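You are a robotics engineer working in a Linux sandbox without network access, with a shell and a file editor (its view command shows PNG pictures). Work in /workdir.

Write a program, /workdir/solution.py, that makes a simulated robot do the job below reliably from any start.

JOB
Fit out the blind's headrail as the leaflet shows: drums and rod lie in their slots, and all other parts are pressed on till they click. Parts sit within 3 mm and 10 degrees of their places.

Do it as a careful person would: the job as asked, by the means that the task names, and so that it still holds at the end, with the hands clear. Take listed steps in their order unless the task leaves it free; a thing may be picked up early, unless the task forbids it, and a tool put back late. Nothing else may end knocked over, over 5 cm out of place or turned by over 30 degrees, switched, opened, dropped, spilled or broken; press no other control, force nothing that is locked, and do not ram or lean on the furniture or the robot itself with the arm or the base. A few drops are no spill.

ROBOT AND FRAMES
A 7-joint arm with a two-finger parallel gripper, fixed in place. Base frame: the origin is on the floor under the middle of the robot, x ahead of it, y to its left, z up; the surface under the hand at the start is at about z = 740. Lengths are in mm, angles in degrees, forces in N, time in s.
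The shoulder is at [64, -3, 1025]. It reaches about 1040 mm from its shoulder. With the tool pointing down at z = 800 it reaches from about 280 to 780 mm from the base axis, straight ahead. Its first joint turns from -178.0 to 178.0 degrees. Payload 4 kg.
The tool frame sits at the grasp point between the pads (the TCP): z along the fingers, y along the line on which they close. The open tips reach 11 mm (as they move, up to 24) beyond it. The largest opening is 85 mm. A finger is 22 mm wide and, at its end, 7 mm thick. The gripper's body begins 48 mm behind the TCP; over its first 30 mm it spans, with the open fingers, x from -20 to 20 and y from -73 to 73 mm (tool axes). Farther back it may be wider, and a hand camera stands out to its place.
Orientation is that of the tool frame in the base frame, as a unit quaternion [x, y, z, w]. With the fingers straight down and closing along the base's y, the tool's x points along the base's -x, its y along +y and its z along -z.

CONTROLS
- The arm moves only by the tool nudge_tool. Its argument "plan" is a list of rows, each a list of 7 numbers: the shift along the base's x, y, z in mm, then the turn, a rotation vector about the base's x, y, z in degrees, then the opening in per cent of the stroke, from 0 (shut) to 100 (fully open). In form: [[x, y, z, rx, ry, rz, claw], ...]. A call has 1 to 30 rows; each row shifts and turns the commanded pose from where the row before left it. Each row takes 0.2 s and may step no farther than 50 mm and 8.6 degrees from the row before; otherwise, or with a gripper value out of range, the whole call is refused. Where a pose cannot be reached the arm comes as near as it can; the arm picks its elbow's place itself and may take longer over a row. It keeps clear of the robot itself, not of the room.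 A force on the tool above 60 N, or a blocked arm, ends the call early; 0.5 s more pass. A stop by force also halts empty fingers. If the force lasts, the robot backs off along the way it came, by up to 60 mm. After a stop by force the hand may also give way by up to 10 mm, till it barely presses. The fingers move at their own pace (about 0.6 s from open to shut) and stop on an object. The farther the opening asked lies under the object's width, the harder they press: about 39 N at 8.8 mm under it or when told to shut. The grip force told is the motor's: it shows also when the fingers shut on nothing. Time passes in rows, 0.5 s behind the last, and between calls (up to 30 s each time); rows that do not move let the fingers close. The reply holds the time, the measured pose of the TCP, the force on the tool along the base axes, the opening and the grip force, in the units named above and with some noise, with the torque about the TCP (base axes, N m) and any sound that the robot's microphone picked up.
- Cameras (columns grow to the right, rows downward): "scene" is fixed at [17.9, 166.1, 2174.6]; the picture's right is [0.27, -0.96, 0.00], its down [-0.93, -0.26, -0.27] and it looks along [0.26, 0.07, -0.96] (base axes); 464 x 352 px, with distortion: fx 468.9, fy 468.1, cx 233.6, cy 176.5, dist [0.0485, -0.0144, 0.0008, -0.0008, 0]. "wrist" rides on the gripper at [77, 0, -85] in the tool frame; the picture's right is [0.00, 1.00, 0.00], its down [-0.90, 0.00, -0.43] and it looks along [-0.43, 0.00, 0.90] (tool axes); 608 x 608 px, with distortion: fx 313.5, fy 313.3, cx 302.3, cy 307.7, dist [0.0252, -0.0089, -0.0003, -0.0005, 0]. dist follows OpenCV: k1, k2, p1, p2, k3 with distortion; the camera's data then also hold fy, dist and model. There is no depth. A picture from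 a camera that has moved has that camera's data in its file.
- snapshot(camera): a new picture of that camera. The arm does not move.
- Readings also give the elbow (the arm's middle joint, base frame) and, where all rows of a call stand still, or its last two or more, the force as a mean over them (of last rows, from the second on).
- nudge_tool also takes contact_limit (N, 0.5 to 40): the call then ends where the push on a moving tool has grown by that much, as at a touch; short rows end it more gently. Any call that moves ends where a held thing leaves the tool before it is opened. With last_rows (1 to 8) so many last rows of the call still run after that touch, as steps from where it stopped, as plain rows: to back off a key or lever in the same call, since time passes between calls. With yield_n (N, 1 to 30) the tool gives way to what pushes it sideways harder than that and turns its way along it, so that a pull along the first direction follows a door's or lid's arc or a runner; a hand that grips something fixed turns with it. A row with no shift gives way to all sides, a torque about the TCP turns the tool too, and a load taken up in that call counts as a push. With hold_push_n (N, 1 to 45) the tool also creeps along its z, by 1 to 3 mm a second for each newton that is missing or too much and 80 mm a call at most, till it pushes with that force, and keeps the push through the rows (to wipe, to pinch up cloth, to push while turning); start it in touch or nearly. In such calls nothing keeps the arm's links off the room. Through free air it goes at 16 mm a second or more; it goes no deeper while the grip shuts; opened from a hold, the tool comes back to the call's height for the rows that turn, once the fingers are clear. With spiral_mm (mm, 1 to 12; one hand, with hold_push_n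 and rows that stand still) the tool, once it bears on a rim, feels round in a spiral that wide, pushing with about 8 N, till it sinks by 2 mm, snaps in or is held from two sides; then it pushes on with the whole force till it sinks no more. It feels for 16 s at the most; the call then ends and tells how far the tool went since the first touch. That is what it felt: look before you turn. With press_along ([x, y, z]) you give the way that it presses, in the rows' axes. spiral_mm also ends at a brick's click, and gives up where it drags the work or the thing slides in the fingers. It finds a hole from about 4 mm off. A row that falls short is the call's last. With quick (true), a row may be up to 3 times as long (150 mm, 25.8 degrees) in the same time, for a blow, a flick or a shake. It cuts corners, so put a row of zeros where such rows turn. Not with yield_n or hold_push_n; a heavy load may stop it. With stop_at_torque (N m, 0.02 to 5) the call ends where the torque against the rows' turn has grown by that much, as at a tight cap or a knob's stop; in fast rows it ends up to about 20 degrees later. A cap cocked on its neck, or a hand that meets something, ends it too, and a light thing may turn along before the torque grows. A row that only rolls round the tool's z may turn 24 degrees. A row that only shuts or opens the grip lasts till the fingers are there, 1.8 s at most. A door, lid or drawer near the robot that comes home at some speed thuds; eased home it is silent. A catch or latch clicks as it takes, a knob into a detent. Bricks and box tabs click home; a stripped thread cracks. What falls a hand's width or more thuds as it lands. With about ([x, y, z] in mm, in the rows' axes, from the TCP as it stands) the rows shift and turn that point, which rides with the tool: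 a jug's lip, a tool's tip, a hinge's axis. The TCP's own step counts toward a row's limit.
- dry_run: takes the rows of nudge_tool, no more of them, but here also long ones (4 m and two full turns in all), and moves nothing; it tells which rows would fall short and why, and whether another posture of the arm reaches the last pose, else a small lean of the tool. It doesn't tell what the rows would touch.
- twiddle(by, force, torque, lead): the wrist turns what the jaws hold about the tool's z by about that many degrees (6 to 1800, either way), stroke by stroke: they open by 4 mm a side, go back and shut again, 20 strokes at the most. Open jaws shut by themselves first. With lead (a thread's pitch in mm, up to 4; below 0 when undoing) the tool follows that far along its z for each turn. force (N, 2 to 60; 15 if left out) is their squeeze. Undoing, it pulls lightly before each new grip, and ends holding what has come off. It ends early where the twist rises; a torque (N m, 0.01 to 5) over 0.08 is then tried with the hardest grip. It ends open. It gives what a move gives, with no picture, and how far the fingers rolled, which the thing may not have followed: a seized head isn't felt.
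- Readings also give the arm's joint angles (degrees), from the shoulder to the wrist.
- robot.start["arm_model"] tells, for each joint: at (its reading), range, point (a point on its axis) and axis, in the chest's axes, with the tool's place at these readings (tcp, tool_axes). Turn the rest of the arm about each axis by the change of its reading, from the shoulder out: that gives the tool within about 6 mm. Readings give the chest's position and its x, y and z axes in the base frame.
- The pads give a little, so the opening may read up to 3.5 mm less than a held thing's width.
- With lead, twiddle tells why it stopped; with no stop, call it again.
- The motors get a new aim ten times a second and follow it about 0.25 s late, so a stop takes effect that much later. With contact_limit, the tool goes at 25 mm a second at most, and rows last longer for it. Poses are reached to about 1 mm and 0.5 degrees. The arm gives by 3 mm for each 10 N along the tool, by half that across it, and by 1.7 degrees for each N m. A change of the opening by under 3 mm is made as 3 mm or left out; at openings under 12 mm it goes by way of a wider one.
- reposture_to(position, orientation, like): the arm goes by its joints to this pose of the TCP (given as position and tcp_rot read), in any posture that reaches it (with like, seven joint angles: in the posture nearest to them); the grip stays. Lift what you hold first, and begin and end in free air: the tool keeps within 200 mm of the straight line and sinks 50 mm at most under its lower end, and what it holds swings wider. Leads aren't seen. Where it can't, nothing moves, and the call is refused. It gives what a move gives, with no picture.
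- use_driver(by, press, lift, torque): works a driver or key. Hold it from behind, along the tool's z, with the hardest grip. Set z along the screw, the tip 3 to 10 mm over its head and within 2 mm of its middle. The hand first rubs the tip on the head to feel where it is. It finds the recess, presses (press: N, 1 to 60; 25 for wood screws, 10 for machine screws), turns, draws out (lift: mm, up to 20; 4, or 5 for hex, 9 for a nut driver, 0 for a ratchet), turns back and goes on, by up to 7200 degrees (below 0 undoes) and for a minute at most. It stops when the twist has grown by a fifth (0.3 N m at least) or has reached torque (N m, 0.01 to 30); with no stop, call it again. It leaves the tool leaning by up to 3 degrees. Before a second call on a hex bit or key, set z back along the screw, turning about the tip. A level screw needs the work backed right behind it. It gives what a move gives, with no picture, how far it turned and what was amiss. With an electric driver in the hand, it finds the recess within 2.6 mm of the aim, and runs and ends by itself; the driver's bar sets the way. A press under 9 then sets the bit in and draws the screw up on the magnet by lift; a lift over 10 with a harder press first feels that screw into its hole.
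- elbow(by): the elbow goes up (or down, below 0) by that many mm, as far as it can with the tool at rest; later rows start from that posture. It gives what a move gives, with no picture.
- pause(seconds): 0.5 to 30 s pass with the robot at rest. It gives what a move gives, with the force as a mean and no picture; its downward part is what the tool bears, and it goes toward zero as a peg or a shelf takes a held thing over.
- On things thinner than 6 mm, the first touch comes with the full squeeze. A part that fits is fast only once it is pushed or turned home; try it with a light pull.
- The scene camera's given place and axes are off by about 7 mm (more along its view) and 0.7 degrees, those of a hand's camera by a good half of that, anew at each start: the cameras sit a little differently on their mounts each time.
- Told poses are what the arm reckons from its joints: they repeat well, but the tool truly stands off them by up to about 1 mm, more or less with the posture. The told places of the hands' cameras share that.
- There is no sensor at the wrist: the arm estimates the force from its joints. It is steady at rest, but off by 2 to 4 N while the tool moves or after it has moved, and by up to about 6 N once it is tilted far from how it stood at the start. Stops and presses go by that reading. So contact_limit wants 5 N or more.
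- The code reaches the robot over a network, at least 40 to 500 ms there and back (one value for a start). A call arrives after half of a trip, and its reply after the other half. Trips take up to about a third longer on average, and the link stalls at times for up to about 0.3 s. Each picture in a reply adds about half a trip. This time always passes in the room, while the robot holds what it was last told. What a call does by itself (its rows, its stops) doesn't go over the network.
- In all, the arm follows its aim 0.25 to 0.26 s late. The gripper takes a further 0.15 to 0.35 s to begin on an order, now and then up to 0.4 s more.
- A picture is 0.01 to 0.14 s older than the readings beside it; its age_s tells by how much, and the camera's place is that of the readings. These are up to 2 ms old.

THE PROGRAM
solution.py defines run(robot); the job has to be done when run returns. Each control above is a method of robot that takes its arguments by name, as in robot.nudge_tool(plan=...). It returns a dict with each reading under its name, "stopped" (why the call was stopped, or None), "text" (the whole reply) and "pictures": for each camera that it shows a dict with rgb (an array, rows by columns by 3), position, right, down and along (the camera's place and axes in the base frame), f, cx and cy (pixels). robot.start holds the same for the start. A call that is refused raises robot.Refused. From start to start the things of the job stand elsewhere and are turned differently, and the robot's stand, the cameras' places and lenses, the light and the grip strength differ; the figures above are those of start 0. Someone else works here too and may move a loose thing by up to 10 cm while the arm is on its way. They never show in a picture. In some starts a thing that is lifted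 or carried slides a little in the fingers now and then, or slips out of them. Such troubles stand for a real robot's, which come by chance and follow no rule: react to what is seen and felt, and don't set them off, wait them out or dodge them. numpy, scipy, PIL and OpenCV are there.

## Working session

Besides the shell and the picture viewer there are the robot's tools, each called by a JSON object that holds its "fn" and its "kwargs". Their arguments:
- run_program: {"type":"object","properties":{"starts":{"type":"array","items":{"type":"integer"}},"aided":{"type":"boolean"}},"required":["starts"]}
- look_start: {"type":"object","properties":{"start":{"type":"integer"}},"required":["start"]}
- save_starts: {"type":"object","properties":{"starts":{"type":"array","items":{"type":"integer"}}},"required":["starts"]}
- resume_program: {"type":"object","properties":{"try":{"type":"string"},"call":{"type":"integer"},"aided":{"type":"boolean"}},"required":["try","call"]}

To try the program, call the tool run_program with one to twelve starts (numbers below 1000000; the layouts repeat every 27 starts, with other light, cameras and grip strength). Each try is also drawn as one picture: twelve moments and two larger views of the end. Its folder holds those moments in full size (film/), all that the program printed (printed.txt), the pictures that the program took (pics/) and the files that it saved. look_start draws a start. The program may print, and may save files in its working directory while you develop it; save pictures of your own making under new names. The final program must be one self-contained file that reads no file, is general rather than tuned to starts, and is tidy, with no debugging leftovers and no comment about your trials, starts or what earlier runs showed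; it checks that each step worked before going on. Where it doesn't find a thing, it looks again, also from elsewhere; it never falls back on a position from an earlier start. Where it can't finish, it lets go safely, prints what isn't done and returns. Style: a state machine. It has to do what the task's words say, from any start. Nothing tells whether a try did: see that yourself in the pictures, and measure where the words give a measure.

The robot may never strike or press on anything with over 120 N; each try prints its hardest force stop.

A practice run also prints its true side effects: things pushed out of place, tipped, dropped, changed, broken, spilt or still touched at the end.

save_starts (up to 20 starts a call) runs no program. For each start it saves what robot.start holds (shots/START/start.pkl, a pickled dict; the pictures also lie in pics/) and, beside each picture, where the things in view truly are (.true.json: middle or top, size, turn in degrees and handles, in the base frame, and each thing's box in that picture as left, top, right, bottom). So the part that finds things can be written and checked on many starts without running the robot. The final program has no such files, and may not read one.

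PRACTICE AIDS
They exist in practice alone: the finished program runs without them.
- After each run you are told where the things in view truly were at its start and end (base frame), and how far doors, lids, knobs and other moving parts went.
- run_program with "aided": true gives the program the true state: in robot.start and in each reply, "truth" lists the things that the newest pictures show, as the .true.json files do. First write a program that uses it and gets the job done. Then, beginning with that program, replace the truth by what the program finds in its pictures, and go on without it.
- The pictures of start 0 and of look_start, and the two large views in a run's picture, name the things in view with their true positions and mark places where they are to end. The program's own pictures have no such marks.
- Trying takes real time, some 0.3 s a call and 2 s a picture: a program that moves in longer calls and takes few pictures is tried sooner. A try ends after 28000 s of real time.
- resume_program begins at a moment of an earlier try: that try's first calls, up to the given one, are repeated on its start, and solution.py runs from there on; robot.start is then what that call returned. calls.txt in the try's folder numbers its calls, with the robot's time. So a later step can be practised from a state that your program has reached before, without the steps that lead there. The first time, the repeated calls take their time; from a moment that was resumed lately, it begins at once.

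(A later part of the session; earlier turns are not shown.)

```bash
cd /workdir; cat src/47_world.py src/50_arm.py src/55_pilot.py
```

```text
class World:
    """What is known of the things on the table."""

    def __init__(self):
        self.rail = self.leaflet = self.wood = None
        self.parts = []             # without the one in the hand
        self.footings = []          # places where parts were seen to lie on the table

    def bodies(self, without=None):
        return [(RAIL, self.rail), (RESTS, self.rail), (LEAFLET, self.leaflet)] + [
            part.body for part in self.parts if part is not without]

    def near(self, point, without=None):
        """The bodies that could hide something at a point."""
        return [(shape, pose) for shape, pose in self.bodies(without)
                if norm(apply(pose, shape.centre) - point) < shape.radius + 90]

    def heights(self, centre, size, cell, without=None, floor=TABLE):
        """Until the leaflet is found, it could stand anywhere."""
        if self.leaflet is None:
            return Heights([], centre, size, cell, TABLE + LEAFLET.corners[:, 2].max())
        return Heights(self.bodies(without) + [(LEAFLET_SPACE, self.leaflet)], centre, size, cell, floor)

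    def loose(self, kind):
        return [part for part in self.parts if part.kind is kind and part.seat is None]

    def open_seats(self, kinds=ORDER):
        filled = {(part.kind, part.seat) for part in self.parts}
        return [(kind, seat) for kind in kinds for seat in kind.seats if (kind, seat) not in filled]

    def missing(self, kind):
        return len(self.loose(kind)) < len(self.open_seats([kind]))

    def on_rail(self, point):
        return (abs(apply(inv(self.rail), point)[:2]) < (RAIL_END + 10, 42)).all()

    def ground(self):
        """Places that are surely on the table, as they lie well between things that stood on it."""
        holders = apply(self.rail, grid((-RAIL_END, RAIL_END), (-65, 130), [0]))
        sides = ConvexHull(np.vstack([holders, *self.footings])[:, :2]).equations
        spots = apply(self.rail, grid(span(-500, 500, 15), span(-300, 300, 15), [0]))
        return spots[(spots[:, :2] @ sides[:, :2].T + sides[:, 2]).max(1) < -20]

    def learn_wood(self, views):
        spots = apply(self.rail, grid(span(-400, 400, 20), span(-160, 140, 20), [0]))
        self.wood = np.median(np.vstack([
            read(view.logarithm, view.project(spots)[None])[0][view.shows(spots, self.bodies() + view.hand)]
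            for view in views]), axis=0)

    def evidence(self, view, held=()):
        return Evidence(view, self.wood, view.cover([*view.hand, *held], 3),
                        view.cover(self.bodies()[:2], 2))

    def observe(self, view, held=()):
        """Bring the loose parts up to date with a view. Held is a list with the body in the hand."""
        evidence = self.evidence(view, held)
        wanted = [kind for kind in SMALL if len(self.open_seats([kind])) > sum(shape is kind.shape for shape, _ in held)]
        self.parts = [part for part in self.parts if part.seat or part.kind in (*wanted, ROD)]
        for part in [part for kind in wanted for part in self.loose(kind)]:
            self.review(evidence, part)
        explained = view.cover(self.bodies()[2:], 3)
        for colour in COLOURS:
            kinds, tried = [kind for kind in wanted if kind.colour is colour], []
            while kinds and (pixels := [pixel for pixel in evidence.blobs(colour, explained) if
                                        self.within_range(view, pixel) and all(norm(pixel - p) > 6 for p in tried)]):
                tried.append(pixels[0])
                spot = view.at_height(pixels[0], TABLE + 15)
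                part = evidence.identify(kinds, pixels[0], self.near(spot), explained)[0]
                part.clarity = evidence.clarity(part)
                if self.credible(part) and evidence.stands_out(part, explained):
                    self.parts.append(part)
                    self.footings += [part.middle] * bool(part.match.edges > 0.6)
                    explained |= view.cover([part.body], 3)

    def study(self, part, views):
        """Find a part anew, by comparing the likeliest ways for it to lie in all of some close
        views. Tells whether it is there."""
        self.parts.remove(part)
        colour, others = part.kind.colour, self.near(part.middle)
        kinds = [kind for kind in SMALL if kind.colour is colour and self.open_seats([kind])]
        sights, rivals = [], [part] * (not part.rough)
        for view in views:
            evidence, explained = self.evidence(view), view.cover(self.bodies()[2:], 3)
            sights.append((evidence, evidence.odds_left(colour, explained)))
            rivals += evidence.identify(kinds, view.project(part.middle), others, explained)[:4]

        def verdict(rival, spread):
            seen = [evidence.refine(rival, others, spread, odds=odds) for evidence, odds in sights]
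            best = max(seen, key=lambda one: one.match.merit)
            best.match = Match(*np.mean([astuple(one.match) for one in seen], axis=0))
            best.clarity, best.examined, best.rough = 0.9, True, spread is AS_SEEN
            return best

        found = [verdict(rival, ON_TABLE) for rival in distinct(rivals) if self.clash(rival) < 0.03]
        if len(views) > 1 and not any(one.match.edges > 0.6 and one.match.good for one in found):
            for rival in tumbled(part.kind, sights, part.middle, self.rail):
                rival.pose, _ = fit(views, *rival.body, ANYHOW, None, others, (6, 4, 3, 2, 1.5))
                found += [verdict(rival, AS_SEEN)] if self.clash(rival) < 0.1 else []
        found = [one for one in found if one.match.good and one.match.edges > 0.55 * one.rough]
        if found:
            self.parts.append(max(found, key=lambda one: one.match.merit * (one.match.edges - 0.1 * one.rough)))
        return bool(found)

    def suspect(self, view, kind, point, empty_spots):
        """Take the largest patch of a kind's colour on the rail near a point for such a part."""
        for pixel in self.evidence(view).blobs(kind.colour, view.cover(self.bodies()[2:], 3)):
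            spot = view.at_height(pixel, TABLE + 45)
            if (self.on_rail(spot) and norm((spot - point)[:2]) < 120
                    and sum(norm((spot - empty)[:2]) < 20 for empty in empty_spots) < 2):
                self.parts.append(Part(kind, shift(spot - kind.shape.centre), Match(0, 0, 0), rough=True))
                return

    def within_range(self, view, pixel):
        """Whether a pixel shows the table, and from near enough."""
        spot = view.at_height(pixel, TABLE + 15)
        x, y, _ = apply(inv(self.rail), spot)
        return abs(x) < 660 and y > -245 and norm(spot - view.eye) < 520 and view.frames(spot, 20)

    def clash(self, part):
        """The share of a part's surface that would lie within the fixtures."""
        points = apply(inv(self.rail) @ part.pose, part.kind.shape.surface[0][::10])
        return (RAIL.contains(points) | RESTS.contains(points)).mean()

    def credible(self, part):
        """Whether a part is there. Over the fixtures, whose shadows are grey, more proof is needed."""
        if self.clash(part) > 0.03 and (part.kind.colour is GREY or part.match.colour < 0.5):
            return False
        return part.clarity > 0.15 and part.match.edges > 0.3 and part.match.colour > 0.15

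    def review(self, evidence, part):
        """Keep a part where a view bears it out, else forget it so that it is found anew."""
        clarity = evidence.clarity(part)
        if clarity > max(0.35, 0.5 * part.clarity):
            seen = evidence.refine(part, self.near(part.middle, part), AS_SEEN if part.rough else ON_TABLE)
            if seen.match.good:
                if clarity > 0.8 * part.clarity or norm(seen.middle - part.middle) > 4:
                    part.pose, part.match, part.clarity = seen.pose, seen.match, clarity
            elif clarity > 0.9 * part.clarity or seen.match.colour < 0:
                self.parts.remove(part)

    def steel(self, view):
        """About 1 on steel, however it shines, and 0 on wood and on the things that are known."""
        blue = ((view.logarithm - self.wood) @ [-1, 0, 1] / 0.35).astype(np.float32)
        return np.clip(blue, -0.3, 1.2) * ~view.cover([(RAIL, self.rail), *self.bodies()[2:], *view.hand], 3)

    def locate_rod(self, views):
        """Find the rod anew by its top face. The first view has to show it. Its height is that at
        which the other views show it, and at which each of its halves rests on something."""
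        self.parts = [part for part in self.parts if part.kind is not ROD]
        images = [(view, self.steel(view)) for view in views]
        score, bar = search_bar(images[:1], apply(self.rail, [0, 60, 22]), 2, 434, (0,), 5)
        if score < 0.3:
            return None
        things = self.heights(bar[:3, 3], 800, 2)

        def steel(poses, line):
            points = np.array([apply(pose, line) for pose in poses])
            return sum(read(image, view.project(points)).mean(1) for view, image in images)

        def gaps(pose):
            return np.array([things.gap(apply(pose, grid(side * span(0, 217, 4), [0], [-6])), 4) for side in (-1, 1)])

        ends = views[0].project(apply(bar, [-217 * X, 217 * X]))
        left, right = ([views[0].at_height(end, TABLE + h) for h in span(6, 66, 2)] for end in ends)
        poses = [frame((a + b) / 2, np.cross(b - a, bar[:3, 1]), b - a) for a in left for b in right]
        inner, outer = (grid(span(-200, 200, 10), across, [0]) for across in ((-2, 0, 2), (-6, -5, 5, 6)))
        bar = poses[np.argmax(steel(poses, inner) - steel(poses, outer) - [0.03 * norm(gaps(pose), 1) for pose in poses])]
        poses, tips = [bar @ shift(x, 0, 0) for x in span(-60, 60, 0.5)], grid([-1, 1], [0], [0])
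        inner, outer = (np.vstack([tips * (217 + side * x) for x in span(1, 15, 1)]) for side in (-1, 1))
        bar = poses[np.argmax(steel(poses, inner) - steel(poses, outer))]
        for _ in range(4 if abs(gaps(bar)).max() < 7 else 0):
            left, right = gaps(bar)
            bar = raised(bar, -(left + right) / 2) @ turn(Y * np.degrees((right - left) / 350))
        bar = bar @ shift(0, 0, -6)
        pose, support = fit(views, ROD.shape, bar, (2, 3, 0.02, 0.01, 0.01, 1), bar, self.bodies(), (3, 2, 2, 1.5))
        self.parts.append(Part(ROD, pose, Match(0, support.mean(), score)))
        return self.parts[-1]

# ----------------------------------------------------------------------------------------- arm

class Kinematics:
    """The arm's joints and the tool's pose, from the model that the robot tells."""

    def __init__(self, start):
        model = start['arm_model']
        chest = np.eye(4)
        chest[:3] = np.c_[np.transpose(start['chest axes']), start['chest position']]
        self.zero, self.limits = np.array(model['at']), np.array(model['range'])
        self.limits[0] = -135, 100      # the robot's body stands behind the arm, to its left
        self.points = apply(chest, model['point'])
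        self.axes = unit(model['axis']) @ chest[:3, :3].T
        axes = np.array(model['tool_axes'])
        self.tool = chest @ frame(model['tcp'], axes[2], axes[0])
        self.shoulder = self.points[1]
        self.wrist = apply(inv(self.tool), self.points[5])

    def forward(self, joints):
        """The tool's pose, and the place and axis of each joint."""
        rotation, offset, points, axes = np.eye(3), np.zeros(3), [], []
        for axis, point, angle in zip(self.axes, self.points, np.radians(joints - self.zero)):
            points.append(rotation @ point + offset)
            axes.append(rotation @ axis)
            rotation = rotation @ cv2.Rodrigues(axis * angle)[0]
            offset = points[-1] - rotation @ point
        pose = np.eye(4)
        pose[:3] = np.c_[rotation, offset]
        return pose @ self.tool, np.array(points), np.array(axes)

    def solve(self, goal, joints):
        """The joints near these that reach a pose with the upper arm's roll kept, or None."""
        joints, free = np.array(joints, float), [0, 1, 3, 4, 5, 6]
        for _ in range(30):
            pose, points, axes = self.forward(joints)
            error = np.r_[(goal - pose)[:3, 3] / 300,
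                          cv2.Rodrigues(goal[:3, :3] @ pose[:3, :3].T)[0].ravel()]
            if norm(error) < 1e-3:
                return (joints + 180) % 360 - 180
            rates = np.c_[np.cross(axes, pose[:3, 3] - points) / 300, axes][free].T
            step = rates.T @ np.linalg.solve(rates @ rates.T + 1e-3 * np.eye(6), error)
            joints[free] += np.degrees(step * min(1, 0.8 / abs(step).max()))
        return None

    def strain(self, joints):
        """How awkward a posture is: near a limit, stretched out, or with a straight wrist."""
        if joints is None:
            return np.inf
        room = np.minimum(joints - self.limits[:, 0], self.limits[:, 1] - joints)
        if room.min() < 4 or joints[3] < 12:
            return np.inf
        return (np.maximum(20 - room, 0).sum() + max(35 - joints[3], 0)
                + max(20 - abs(joints[5]), 0) + 0.2 * abs(joints[2])) / 20

    def within_reach(self, goal):
        wrist = apply(goal, self.wrist) - self.shoulder
        return norm(wrist) < 730 and norm(wrist[:2]) > 230

    def follow(self, joints, path):
        """The postures along a path of poses, and the greatest strain on it."""
        postures, strain = [], self.strain(joints)
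        for pose in path:
            joints, before = self.solve(pose, joints), joints
            strain = max(strain, self.strain(joints))
            if strain == np.inf or abs(joints - before).max() > 50:
                return postures, np.inf
            postures.append(joints)
        return postures, strain

    def posture(self, goal, then=()):
        """The easiest joints for a pose from which the arm can go on along a path, and their strain."""
        best = None, np.inf
        if all(self.within_reach(pose) for pose in (goal, *then)):
            wrist = apply(goal, self.wrist) - self.points[0]
            heading = np.degrees(np.arctan2(wrist[1], wrist[0])) * self.axes[0, 2]
            for roll in (0, 25, -25, 50, -50):
                joints = self.solve(goal, [heading, 35, roll, 85, 0, 60, 0])
                if joints is None:
                    continue
                flipped = (joints * [1, 1, 1, 1, 1, -1, 1] + [0, 0, 0, 0, 180, 0, 180] + 180) % 360 - 180
                for joints in (joints, self.solve(goal, flipped)):
                    if self.strain(joints) < best[1]:
                        best = min(best, (joints, self.follow(joints, then)[1]), key=lambda option: option[1])
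                if best[1] < 0.3 + 0.01 * abs(roll):
                    break
        return best


def straight_paths(start, end):
    """Poses along the straight line between two, turning the short way round and the long way."""
    line = [pose[:3, 1] * [1, 1, 0] for pose in (start, end)]
    short = np.degrees(np.arctan2(np.cross(*line)[2], np.dot(*line)))
    for yaw in (short, short - 360 * np.sign(short)):
        way = difference(start, moved(end, np.r_[0, 0, 0, -yaw * Z]))
        count = int(max(norm(way[:3]) / 60, (abs(yaw) + norm(way[3:])) / 15)) + 1
        yield [moved(moved(start, share * way), np.r_[0, 0, 0, share * yaw * Z])
               for share in np.arange(1, count + 1) / count]


class Arm:
    """The robot's controls, and what its last reply told."""

    STROKE = 85.2

    def __init__(self, robot):
        self.robot, self.kinematics = robot, Kinematics(robot.start)
        self.claw, self.clicks = 100.0, 0
        self.note(robot.start)
        self.aim = self.pose        # the commanded pose, from which the rows count
        self.mount = Mount(self.pose, robot.start['pictures']['wrist'])

    def note(self, reply):
        self.pose = shift(reply['position'])
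        self.pose[:3, :3] = Rotation.from_quat(reply['tcp_rot']).as_matrix()
        self.joints, self.opening = np.array(reply['joint angles']), reply['opening']
        self.force = np.array(reply.get('mean force', reply['force']))
        self.stopped = reply['stopped']
        self.clicks += sum(reply['text'].count(word) for word in ('snap', 'click'))

    def run(self, steps, **options):
        """Run rows of shifts and turns. Tells whether they ran to their end."""
        for first in range(0, len(steps), 30):
            rows = [[float(value) for value in (*step, self.claw)] for step in steps[first:first + 30]]
            self.note(self.robot.nudge_tool(plan=rows, **options))
            for step in steps[first:first + 30]:
                self.aim = moved(self.aim, np.asarray(step, float))
            if self.stopped:
                self.aim = self.pose
                return False
        return True

    def move(self, *path, pace=30, rest=0, **options):
        """Go straight from pose to pose, by at most pace mm a row. The commanded pose creeps away
        from the sum of the rows, the more the longer they are, so the readings correct it."""
        steps = []
        for start, goal in zip((self.aim, *path), path):
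            way = difference(start, goal)
            count = int(max(norm(way[:3]) / pace, norm(way[3:]) / 6)) + 1
            steps += [way / count] * count
        finished = self.run(steps + [np.zeros(6)] * rest, **options)
        trust = min(0.3 + norm(np.sum(np.abs(steps), 0) * [1, 1, 0.2, 5, 5, 5]) / 200, 1)
        self.aim = moved(self.aim, trust * difference(self.aim, self.pose))
        return finished

    def step(self, height, **options):
        """Go straight up, or down."""
        return self.move(raised(self.aim, height), **options)

    def align(self, goal):
        """Go straight over a pose, at the present height."""
        return self.move(raised(goal, self.aim[2, 3] - goal[2, 3]), rest=1)

    def set_fingers(self, opening):
        """Bring the fingers to an opening, or a little more. At 0 they shut on what is there."""
        self.claw = min(100 * opening / self.STROKE, 100)
        self.run([np.zeros(6)] * 2)
        if self.opening < min(opening, self.STROKE) - 1.5:
            self.claw = min(self.claw + 100 * 3.2 / self.STROKE, 100)
            self.run([np.zeros(6)] * 2)

    def swing(self, joints, goal=None, halvings=3):
        """Go to a posture by the joints, in two halves if the whole way is refused. Tells whether
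        the arm got there."""
        goal = self.kinematics.forward(joints)[0] if goal is None else goal
        try:
            self.note(self.robot.reposture_to(
                position=goal[:3, 3].tolist(), like=joints.tolist(),
                orientation=Rotation.from_matrix(goal[:3, :3]).as_quat().tolist()))
        except self.robot.Refused:
            return (halvings > 0 and self.swing((self.joints + joints) / 2, None, halvings - 1)
                    and self.swing(joints, goal, halvings - 1))
        arrived = norm(difference(self.pose, goal)) < 6
        self.aim = goal if arrived and not self.stopped else self.pose
        return arrived

    def look(self):
        """A new view from the hand. Its camera also tells the tool's pose more finely."""
        view = View(self.robot.snapshot(camera='wrist')['pictures']['wrist'], self.mount, self.opening)
        self.pose = view.tool
        return view

class Pilot:
    """Takes the hand, and what it holds, through free air."""

    FLOOR = TABLE + 50          # a part that has been moved unseen could stand this high
    NOTHING = np.empty((0, 3))

    def __init__(self, arm, world):
        self.arm, self.world, self.kinematics = arm, world, arm.kinematics

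    def clear(self, heights, joints, load, pose=None):
        """Whether the forearm, the hand and its load keep off everything in a posture."""
        tool, points, _ = self.kinematics.forward(joints)
        hand = np.vstack([*gripper_skin(round(self.arm.opening)), load])
        forearm = np.linspace(points[3], points[5], 8)[:, None] + grid(*[(-45, 0, 45)] * 2, [-55])
        return heights.gap(np.vstack([apply(tool if pose is None else pose, hand), *forearm]), 8) > 12

    def legs(self, heights, start, end, load):
        """The postures at which a clear way by the joints is cut into nearly straight legs."""
        path = np.linspace(start, end, int(abs(end - start).max() / 3) + 2)
        if not all(self.clear(heights, joints, load) for joints in path[1:]):
            return None
        places = np.array([self.kinematics.forward(joints)[0][:3, 3] for joints in path])
        stops, first = [], 0
        for last in range(2, len(path)):
            bow = places[first:last + 1] - np.linspace(places[first], places[last], last - first + 1)
            if norm(bow, axis=1).max() > 90 or bow[:, 2].min() < -25:
                first = last - 1
                stops.append(path[first])
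        return stops + [end]

    def route(self, heights, end, load):
        """The postures on a clear way, for which the shoulder draws the hand up if need be."""
        start, lift = self.arm.joints, np.array([0, -1, 0, 0, 0, 0.5, 0])
        if not self.clear(heights, end, load):
            return None
        for first, last in ((0, 0), (8, 0), (0, 8), (8, 8), (18, 18), (30, 30), (45, 45)):
            corners = [start] + [start + first * lift] * (first > 0) + [end + last * lift] * (last > 0) + [end]
            stops = []
            for a, b in zip(corners, corners[1:]):
                legs = self.legs(heights, a, b, load) if b[1] > self.kinematics.limits[1, 0] else None
                if legs is None:
                    break
                stops += legs
            else:
                return stops
        return None

    def direct(self, heights, goal, then, load):
        """A path straight to a pose, raised where it has to be, if the arm's posture allows it."""
        hand = np.vstack([*gripper_skin(round(self.arm.opening)), load])
        for path in straight_paths(self.arm.aim, goal):
            lifts = [0] + [max(24 - heights.gap(apply(pose, hand), 30), 0) for pose in path[:-1]] + [0]
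            lifts = np.max([lifts, lifts[1:] + [0], [0] + lifts[:-1]], axis=0)
            path = [raised(pose, lift) for pose, lift in zip([self.arm.aim, *path], lifts)] + [goal]
            postures, strain = self.kinematics.follow(self.arm.joints, [*path, *then])
            if strain < 1.6 and lifts.max() < 120 and all(
                    self.clear(heights, joints, load, pose) for joints, pose in zip(postures[1:], path[1:])):
                return path
        return None

    def travel(self, goal, then=(), load=NOTHING):
        """Go to a pose, in a posture that suits the path to follow. Tells whether the arm got there."""
        arm, heights = self.arm, self.world.heights(np.zeros(3), 2400, 4, floor=self.FLOOR)
        path = self.direct(heights, goal, then, load)
        if path and (not arm.move(*path) or norm(difference(arm.pose, goal)) < 6):
            return not arm.stopped
        joints, _ = self.kinematics.posture(goal, then)
        stops = self.route(heights, joints, load) if joints is not None else None
        return stops is not None and all(map(arm.swing, stops[:-1])) and arm.swing(joints, goal)

    def over(self, tool, load=NOTHING, clearance=24, floor=FLOOR):
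        """The pose straight above another in which the hand and its load are clear of everything."""
        points = apply(tool, np.vstack([*gripper_skin(round(self.arm.opening)), load]))
        gap = self.world.heights(tool[:3, 3], 800, 3, floor=floor).gap(points, 12)
        return raised(tool, max(clearance - gap, 0))

    def rise(self, load=NOTHING):
        """Go straight up into free air."""
        return self.arm.move(self.over(self.arm.aim, load), pace=12)

    def viewpoints(self, target, distance, turns=(0, 40, -40, 90, -90), leans=(0, 15, -15, 30, -30, 45), way=None):
        """Tool poses from which the hand camera has a target clear of the fingers, easiest first.
        The fingers lean along a way, by default away from the robot."""
        way = unit((target - self.kinematics.shoulder) * [1, 1, 0]) if way is None else way
        eye = self.arm.mount.pose[:3, 3]
        for lean, yaw in sorted(itertools.product(leans, turns), key=lambda o: 15 * leans.index(o[0]) + 4 * turns.index(o[1])):
            pose = turn(np.cross(way, Z) * lean) @ turn(Z * yaw) @ frame(np.zeros(3), -Z, way)
            pose = shift(target - apply(pose, eye + distance * unit([-0.14, 0, 1]))) @ pose
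            if self.kinematics.posture(pose)[1] < 1.5:
                yield pose

    def look_at(self, target, distance, **ways):
        """A view of a target from about this far, or from farther where that is blocked."""
        for farther in (0, 60, 140):
            for pose in self.viewpoints(target, distance + farther, **ways):
                if self.travel(pose):
                    return self.arm.look()
        return None
```

```bash
cd /workdir; cat src/60_planner.py
```

```text
# ------------------------------------------------------------------------------------ planning

@dataclass(eq=False)
class Grip:
    tool: np.ndarray            # the tool's pose in the part's frame
    width: float
    cost: float
    flat: bool                  # the pads lie on flat faces; in a mere pinch the part may turn


@dataclass(frozen=True)
class Room:
    """How much room a grip is to have, and what it costs to make do with that."""
    slack: float                # how much wider than the part the fingers open
    margin: float               # from the fingers' sides to other things
    under: float                # from their tips down to other things
    cost: float = 0.0


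ROOMS = Room(16, 4, 2.5), Room(9, 2, 2, 2.0), Room(6, 1, 1.5, 6.0)
RAIL_ROOMS = Room(6, 2.5, 3.2), Room(6, 1, 3.2, 2.0)
LEAST_ROOM = Room(5, 0.5, 1.2)


@dataclass(eq=False)
class Plan:
    """How to take a part, and the pose to bring it to: its seat, or a place on the table."""
    part: Part
    grip: Grip
    room: Room
    target: np.ndarray
    seat: tuple = None
    path: list = ()             # of the tool from the grip to the target, if it can go straight
    cost: float = 0.0


def section(shape, axes):
    """Lines through a shape along the y of some axes, a mm apart: their x and z, and the y at
    which they enter and leave."""
    corners = apply(inv(axes), shape.corners)
    low, high = corners.min(0) + 0.4, corners.max(0) - 0.4
    lines = grid(span(low[0], high[0], 1), [0], span(low[2], high[2], 1))
    first, last = np.full(len(lines), np.inf), np.full(len(lines), -np.inf)
    for planes in shape.planes:
        planes = planes @ axes
        rate = np.where(abs(planes[:, 1]) < 1e-9, 1e-9, planes[:, 1])
        reach = -(lines @ planes[:, :3].T + planes[:, 3]) / rate
        enter, leave = reach[:, rate < 0].max(1), reach[:, rate > 0].min(1)
        hit = enter < leave
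        first[hit], last[hit] = np.minimum(first, enter)[hit], np.maximum(last, leave)[hit]
    return lines[first < last][:, ::2], first[first < last], last[first < last]


def find_grips(kind, axes, flat):
    """The sound grips on a part with the tool's axes given in its frame, and their mirror images."""
    lines, first, last = section(kind.shape, axes)
    weight = apply(inv(axes), kind.weight_centre)[::2]
    top, bottom, found = lines[:, 1].min(), lines[:, 1].max(), []
    for x, tip in itertools.product(weight[0] + np.arange(-60, 61, 2),
                                    np.arange(top + 4, min(top + 36, bottom + 5), 1.5)):
        aside, behind = abs(lines[:, 0] - x), tip - lines[:, 1]
        swept, pad = (aside < 12.5) & (behind > -1.5), (aside < 10.5) & (behind > 0.5)
        if pad.sum() < 25:
            continue
        low, high = first[swept].min(), last[swept].max()
        if flat:
            touch = lines[pad & (first < low + 0.2) & (last > high - 0.2)]
            if len(touch) < 25 or norm(touch.std(0)) < 3:
                continue
            cost = max(14 - np.sqrt(len(touch)), 0) / 2 + max(8 - norm(touch.std(0)), 0)
        else:
            sides = lines[pad & (first < low + 0.7)], lines[pad & (last > high - 0.7)]
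            if min(map(len, sides)) < 5:
                continue
            touch = np.array([side.mean(0) for side in sides])
            slant = norm(touch[0] - touch[1]) / (high - low)
            if slant > 0.45 or abs(touch[:, 0] - x).max() > 9 or high - low > 68:
                continue
            cost = 10 * slant + 30 / np.sqrt(pad.sum())
        cost += 0.25 * abs(touch[:, 0].mean() - x) + 0.1 * norm(touch.mean(0) - weight)
        found.append(Grip(axes @ shift(x, (low + high) / 2, tip - tip_depth(high - low)), high - low, cost, flat))
    return found, [Grip(grip.tool @ turn(Z * 180), grip.width, grip.cost, flat) for grip in found]


def grip_axes(axis, angle):
    """Tool axes that close along one of a part's axes and point at an angle round it."""
    closing, along = np.eye(3)[axis], np.eye(3)[axis - 1]
    return turn(closing * angle) @ frame(np.zeros(3), along, np.cross(closing, along))


@functools.lru_cache(maxsize=None)
def flat_grips(kind, axis, angle):
    return find_grips(kind, grip_axes(axis, angle), True)


def turns_left(up):
    """How often a part that rests with this axis up has to be turned over to stand upright."""
    return int((angle_between(up, Z) + 80) // 90)


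class Site:
    """The room for the hand round a part in some pose."""

    def __init__(self, world, part, pose):
        self.pose, middle = pose, apply(pose, part.kind.shape.centre)
        self.others = world.heights(middle, 700, 0.5, without=part)
        self.own = Heights([(part.kind.shape, pose)], middle, 2 * part.kind.shape.radius + 20, 0.5)

    def has_room(self, grip, room):
        """Whether the hand keeps off other things, shut and open."""
        tool = self.pose @ grip.tool
        if not above_table(tool, grip.width):
            return False
        fingers, rest = gripper_skin(round(grip.width + room.slack))
        return (self.others.gap(apply(tool, fingers), room.margin) > room.under
                and self.others.gap(apply(tool, gripper_skin(round(grip.width))[0]), room.margin) > room.under
                and self.others.gap(apply(tool, rest), room.margin + 2) > room.under + 2)

    def admits(self, grip, room):
        """Whether the hand can come down to a grip and shut."""
        return self.has_room(grip, room) and self.own.gap(
            apply(self.pose @ grip.tool, np.vstack(gripper_skin(round(grip.width + room.slack)))), 1) > 1


def above_table(tool, width):
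    """Whether the hand keeps off the bare table."""
    fingers, rest = (shape.corners @ tool[2, :3] for shape in (gripper_shape(round(width)), WRIST_AND_CAMERAS))
    return tool[2, 3] + min(fingers.min() - 2, rest.min() - 8) > TABLE


@dataclass(eq=False)
class Way:
    """Grips with the same axes, for bringing a part to its seat or to a pose on the bare table."""
    cost: float
    grips: list
    pose: np.ndarray
    seat: Site = None
    room: Room = None

    def admits(self, grip):
        return self.seat.admits(grip, self.room) if self.seat else above_table(self.pose @ grip.tool, grip.width)


class Planner:
    """Chooses grips, and places to turn parts over."""

    FITTING = {0: 0, 10: 1, 20: 2, 30: 3}                           # the cost of each lean of the hand
    SHIFTING = {0: 0, 15: 1, 30: 2, 45: 3, 60: 4}
    TURNING = {25: 0, 30: 0.5, 20: 1.5, 60: 1.5, 65: 1.5, 70: 3}
    SWING = 2                                                       # its strain, see straight_carry()
    HANDLING = 10                                                   # the cost of setting a part down once more

    def __init__(self, world, kinematics):
        self.world, self.kinematics = world, kinematics

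    def strain(self, tool):
        return self.kinematics.posture(raised(tool, 80), [tool])[1]

    def straight_carry(self, start, end):
        """A straight path up from one pose of the tool and down to another, and its strain.
        Where there is none, the arm has to swing from one posture into another."""
        lifted = raised(start, 80)
        options = [(path, self.kinematics.posture(lifted, path)[1]) for path in
                   ([start, lifted, *path, end] for path in straight_paths(lifted, raised(end, 80)))]
        path, strain = min(options, key=lambda option: option[1] + 0.01 * len(option[0]))
        return (path, strain) if strain < 1.4 else ([start], self.SWING + max(self.strain(start), self.strain(end)))

    def plans(self, part, seat):
        """Ways to get a part into its seat, or else nearer to that, best first."""
        site = Site(self.world, part, part.pose)
        yield from self.feasible(part, site, seat, [*self.fittings(part, seat), *self.turnings(part)])
        yield from self.feasible(part, site, seat, self.pinches(part))

    def flat_ways(self, part, axis, leans):
        """The lists of grips along one of a part's axes, with the cost of their lean."""
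        level = min(range(0, 360, 5), key=lambda angle: (part.pose @ grip_axes(axis, angle))[2, 2])
        for lean in {*leans, *(-lean for lean in leans)} if abs(part.up[axis]) < 0.6 else ():
            for grips in flat_grips(part.kind, axis, (level + lean) % 360):
                yield leans[abs(lean)], grips

    def fittings(self, part, seat):
        for symmetry in part.kind.symmetries if part.up[2] > 0.8 and not part.rough else ():
            place = Site(self.world, part, self.world.rail @ shift(seat) @ symmetry)
            for axis, room in itertools.product((0, 1), RAIL_ROOMS):
                for cost, grips in self.flat_ways(part, axis, self.FITTING):
                    yield Way(cost + room.cost, [g for g in grips if g.tool[2, 2] < -0.8], place.pose, place, room)

    def turnings(self, part):
        for up in part.kind.ups:
            leans = self.SHIFTING if angle_between(up, part.up) < 50 else self.TURNING
            if turns_left(up) < turns_left(part.up) + (leans is self.SHIFTING):
                for axis in np.flatnonzero(abs(up) < 0.05):
                    for cost, grips in self.flat_ways(part, axis, leans):
                        yield Way(cost + self.HANDLING * (1 + turns_left(up)), grips,
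                                  raised(part.kind.resting(up), TABLE))

    def pinches(self, part):
        lowest = apply(part.pose, part.kind.shape.corners)[:, 2].min()
        rest = shift(-part.middle[:2], TABLE - lowest) @ part.pose
        for yaw, lean in itertools.product(range(0, 180, 15), (0, 15, -15, 30, -30, 50, -50)):
            tool = turn(Z * yaw) @ turn(Y * (180 + lean))
            for grips in find_grips(part.kind, inv(shift(-part.pose[:3, 3]) @ part.pose) @ tool, False):
                yield Way(abs(lean) / 15, grips, rest)

    def feasible(self, part, site, seat, ways):
        """A plan for each way that has a grip with room at both ends and is in reach, best first."""
        options = [(way.cost + grip.cost + room.cost, way, grip, room)
                   for way in ways for grip in way.grips for room in ROOMS]
        settled, waiting = set(), []
        for cost, way, grip, room in sorted(options, key=lambda option: option[0]):
            while waiting and waiting[0].cost < cost:
                yield waiting.pop(0)
            if way not in settled and way.admits(grip) and site.admits(grip, room):
                settled.add(way)
                if max(self.strain(place.pose @ grip.tool) for place in (site, way.seat) if place) > 1.6:
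                    continue
                target = way.pose if way.seat else self.free_place(part, grip, way.pose)
                if target is not None:
                    path, strain = self.straight_carry(part.pose @ grip.tool, target @ grip.tool)
                    waiting.append(Plan(part, grip, room, target, way.seat and seat, path, cost + 3 * strain))
                    waiting.sort(key=lambda plan: plan.cost)
        yield from waiting

    def still_suits(self, plan, grip):
        """Whether a part that is held like this can go to the plan's target."""
        tool, part = plan.target @ grip.tool, plan.part
        if self.strain(tool) > 2:
            return False
        if plan.seat:
            return tool[2, 2] < -0.8 and Site(self.world, part, plan.target).has_room(grip, LEAST_ROOM)
        things = self.world.heights(tool[:3, 3], 800, 2, without=part, floor=TABLE - 20)
        hand = apply(tool, np.vstack(gripper_skin(round(grip.width + ROOMS[0].slack))))
        return (above_table(raised(tool, 1.5), grip.width) and things.gap(hand, 4) > 2 and
                (part.kind is ROD or things.gap(apply(plan.target, part.kind.shape.skin(6)), 6) > 0))

    def set_down(self, part, grip):
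        """A plan for leaving a part that is in the fingers on the table, or None."""
        def cost(up):
            return 60 * turns_left(up) + angle_between(up, -grip.tool[:3, 2])

        for up in sorted(part.kind.ups, key=cost):
            rest = raised(part.kind.resting(up), TABLE)
            if above_table(rest @ grip.tool, grip.width) or part.kind is ROD:
                target = self.free_place(part, grip, rest)
                if target is not None:
                    return Plan(part, grip, ROOMS[0], target)
        return None

    def sidestep(self, part):
        """The small level step that takes a part farthest from anything that it could catch on."""
        things = self.world.heights(part.middle, 160, 0.5, without=part)
        outline = apply(part.pose, part.kind.shape.skin(3))
        steps = grid((0, -2.5, 2.5), (0, -2.5, 2.5), [0])
        return steps[np.argmax([min(things.elbow_room(outline + step).min(), 4) for step in steps])][:2]

    def open_ways(self, part):
        """Level ways that take a part away from other things and into easy reach, best first."""
        things, ground = self.world.heights(part.middle, 800, 1, without=part), self.world.ground()
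        outline, found = apply(part.pose, part.kind.shape.skin(3)), []
        for angle in range(0, 360, 20):
            way = turn(Z * angle)[:3, 0] * 60
            rooms = [things.elbow_room(outline + share * way).min() for share in span(0, 1, 0.1)]
            before, after = (norm((ground - spot)[:, :2], axis=1).min() for spot in (part.middle, part.middle + way))
            if min(rooms) >= min(rooms[0], 4) - 1 and after < max(before, 20):
                found.append((0.5 * max(abs(norm((part.middle + way)[:2]) - 550) - 100, 0) - min(rooms[-1], 50), way))
        return [way for _, way in sorted(found, key=lambda option: option[0])]

    def drags(self, part):
        """Poses in which the shut fingers touch a part's top, each with a way to draw it along."""
        site, (fingers, rest) = Site(self.world, part, part.pose), gripper_skin(0)
        weight = apply(part.pose, part.kind.weight_centre)
        for way, lean, heading, roll in itertools.product(
                self.open_ways(part)[:4], (0, 20, 40, 55), range(0, 360, 30), range(0, 360, 90)):
            tool = shift(weight) @ turn(Z * heading) @ turn(Y * (180 + lean)) @ turn(Z * roll) @ shift(0, 0, -tip_depth(0))
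            tool = raised(tool, -site.own.gap(apply(tool, fingers), 0))
            hand, end = apply(tool, np.vstack([fingers, rest])), shift(way) @ tool
            if (min(site.others.gap(hand + share * way, 3) for share in span(0, 1, 0.2)) > 2
                    and self.kinematics.posture(raised(tool, 60), [tool, end])[1] < 1.5):
                yield tool, way

    def next_grips(self, kind, rest):
        """The best grips for turning over a part that rests like this on a bare table."""
        found = []
        for way in self.turnings(Part(kind, rest)):
            if turns_left(way.pose[2, :3]) < turns_left(rest[2, :3]):
                found += [min(((way.cost + grip.cost, grip) for grip in way.grips if way.admits(grip)
                               and above_table(rest @ grip.tool, grip.width)),
                              key=lambda option: option[0], default=(np.inf, None))]
        return [grip for cost, grip in sorted(found, key=lambda option: option[0])[:2] if grip]

    def free_place(self, part, grip, rest):
        """A pose on the table where the hand can leave a part and take it up again, or None."""
        rail = self.world.rail
        if part.kind is ROD:
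            return rail @ shift(ROD_STORE) @ turn(Z * 180 * (part.pose[:3, 0] @ rail[:3, 0] < 0))
        things = self.world.heights(rail[:3, 3], 1800, 3, without=part, floor=TABLE - 20)
        spots = self.world.ground()
        free = things.elbow_room(spots)
        cost = (0.04 * norm(spots - part.middle, axis=1) - np.minimum(free, 80)
                + 0.15 * np.maximum(abs(norm(spots[:, :2], axis=1) - 550) - 100, 0))

        def suits(pose, grip):
            tool = pose @ grip.tool
            hand = apply(tool, np.vstack(gripper_skin(round(grip.width + ROOMS[0].slack))))
            return self.kinematics.within_reach(tool) and things.gap(hand, 12) > 12 and self.strain(tool) < 0.6

        onward, tried, found = self.next_grips(part.kind, rest), [], []
        heading = (part.pose @ grip.tool)[:3, 1]
        for spot in spots[[k for k in np.argsort(cost) if free[k] > 45]]:
            if len(tried) < 60 and len(found) < 40 and all(norm(spot - other) > 35 for other in tried):
                tried.append(spot)
                poses = [shift(spot[:2], 0) @ turn(Z * yaw) @ rest for yaw in range(0, 360, 20)]
                for pose in sorted(poses, key=lambda pose: -(pose @ grip.tool)[:3, 1] @ heading):
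                    if suits(pose, grip) and (not onward or any(suits(pose, other) for other in onward)):
                        if self.straight_carry(part.pose @ grip.tool, pose @ grip.tool)[1] < 0.9:
                            return pose
                        found.append(pose)
        return found[0] if found else None
```

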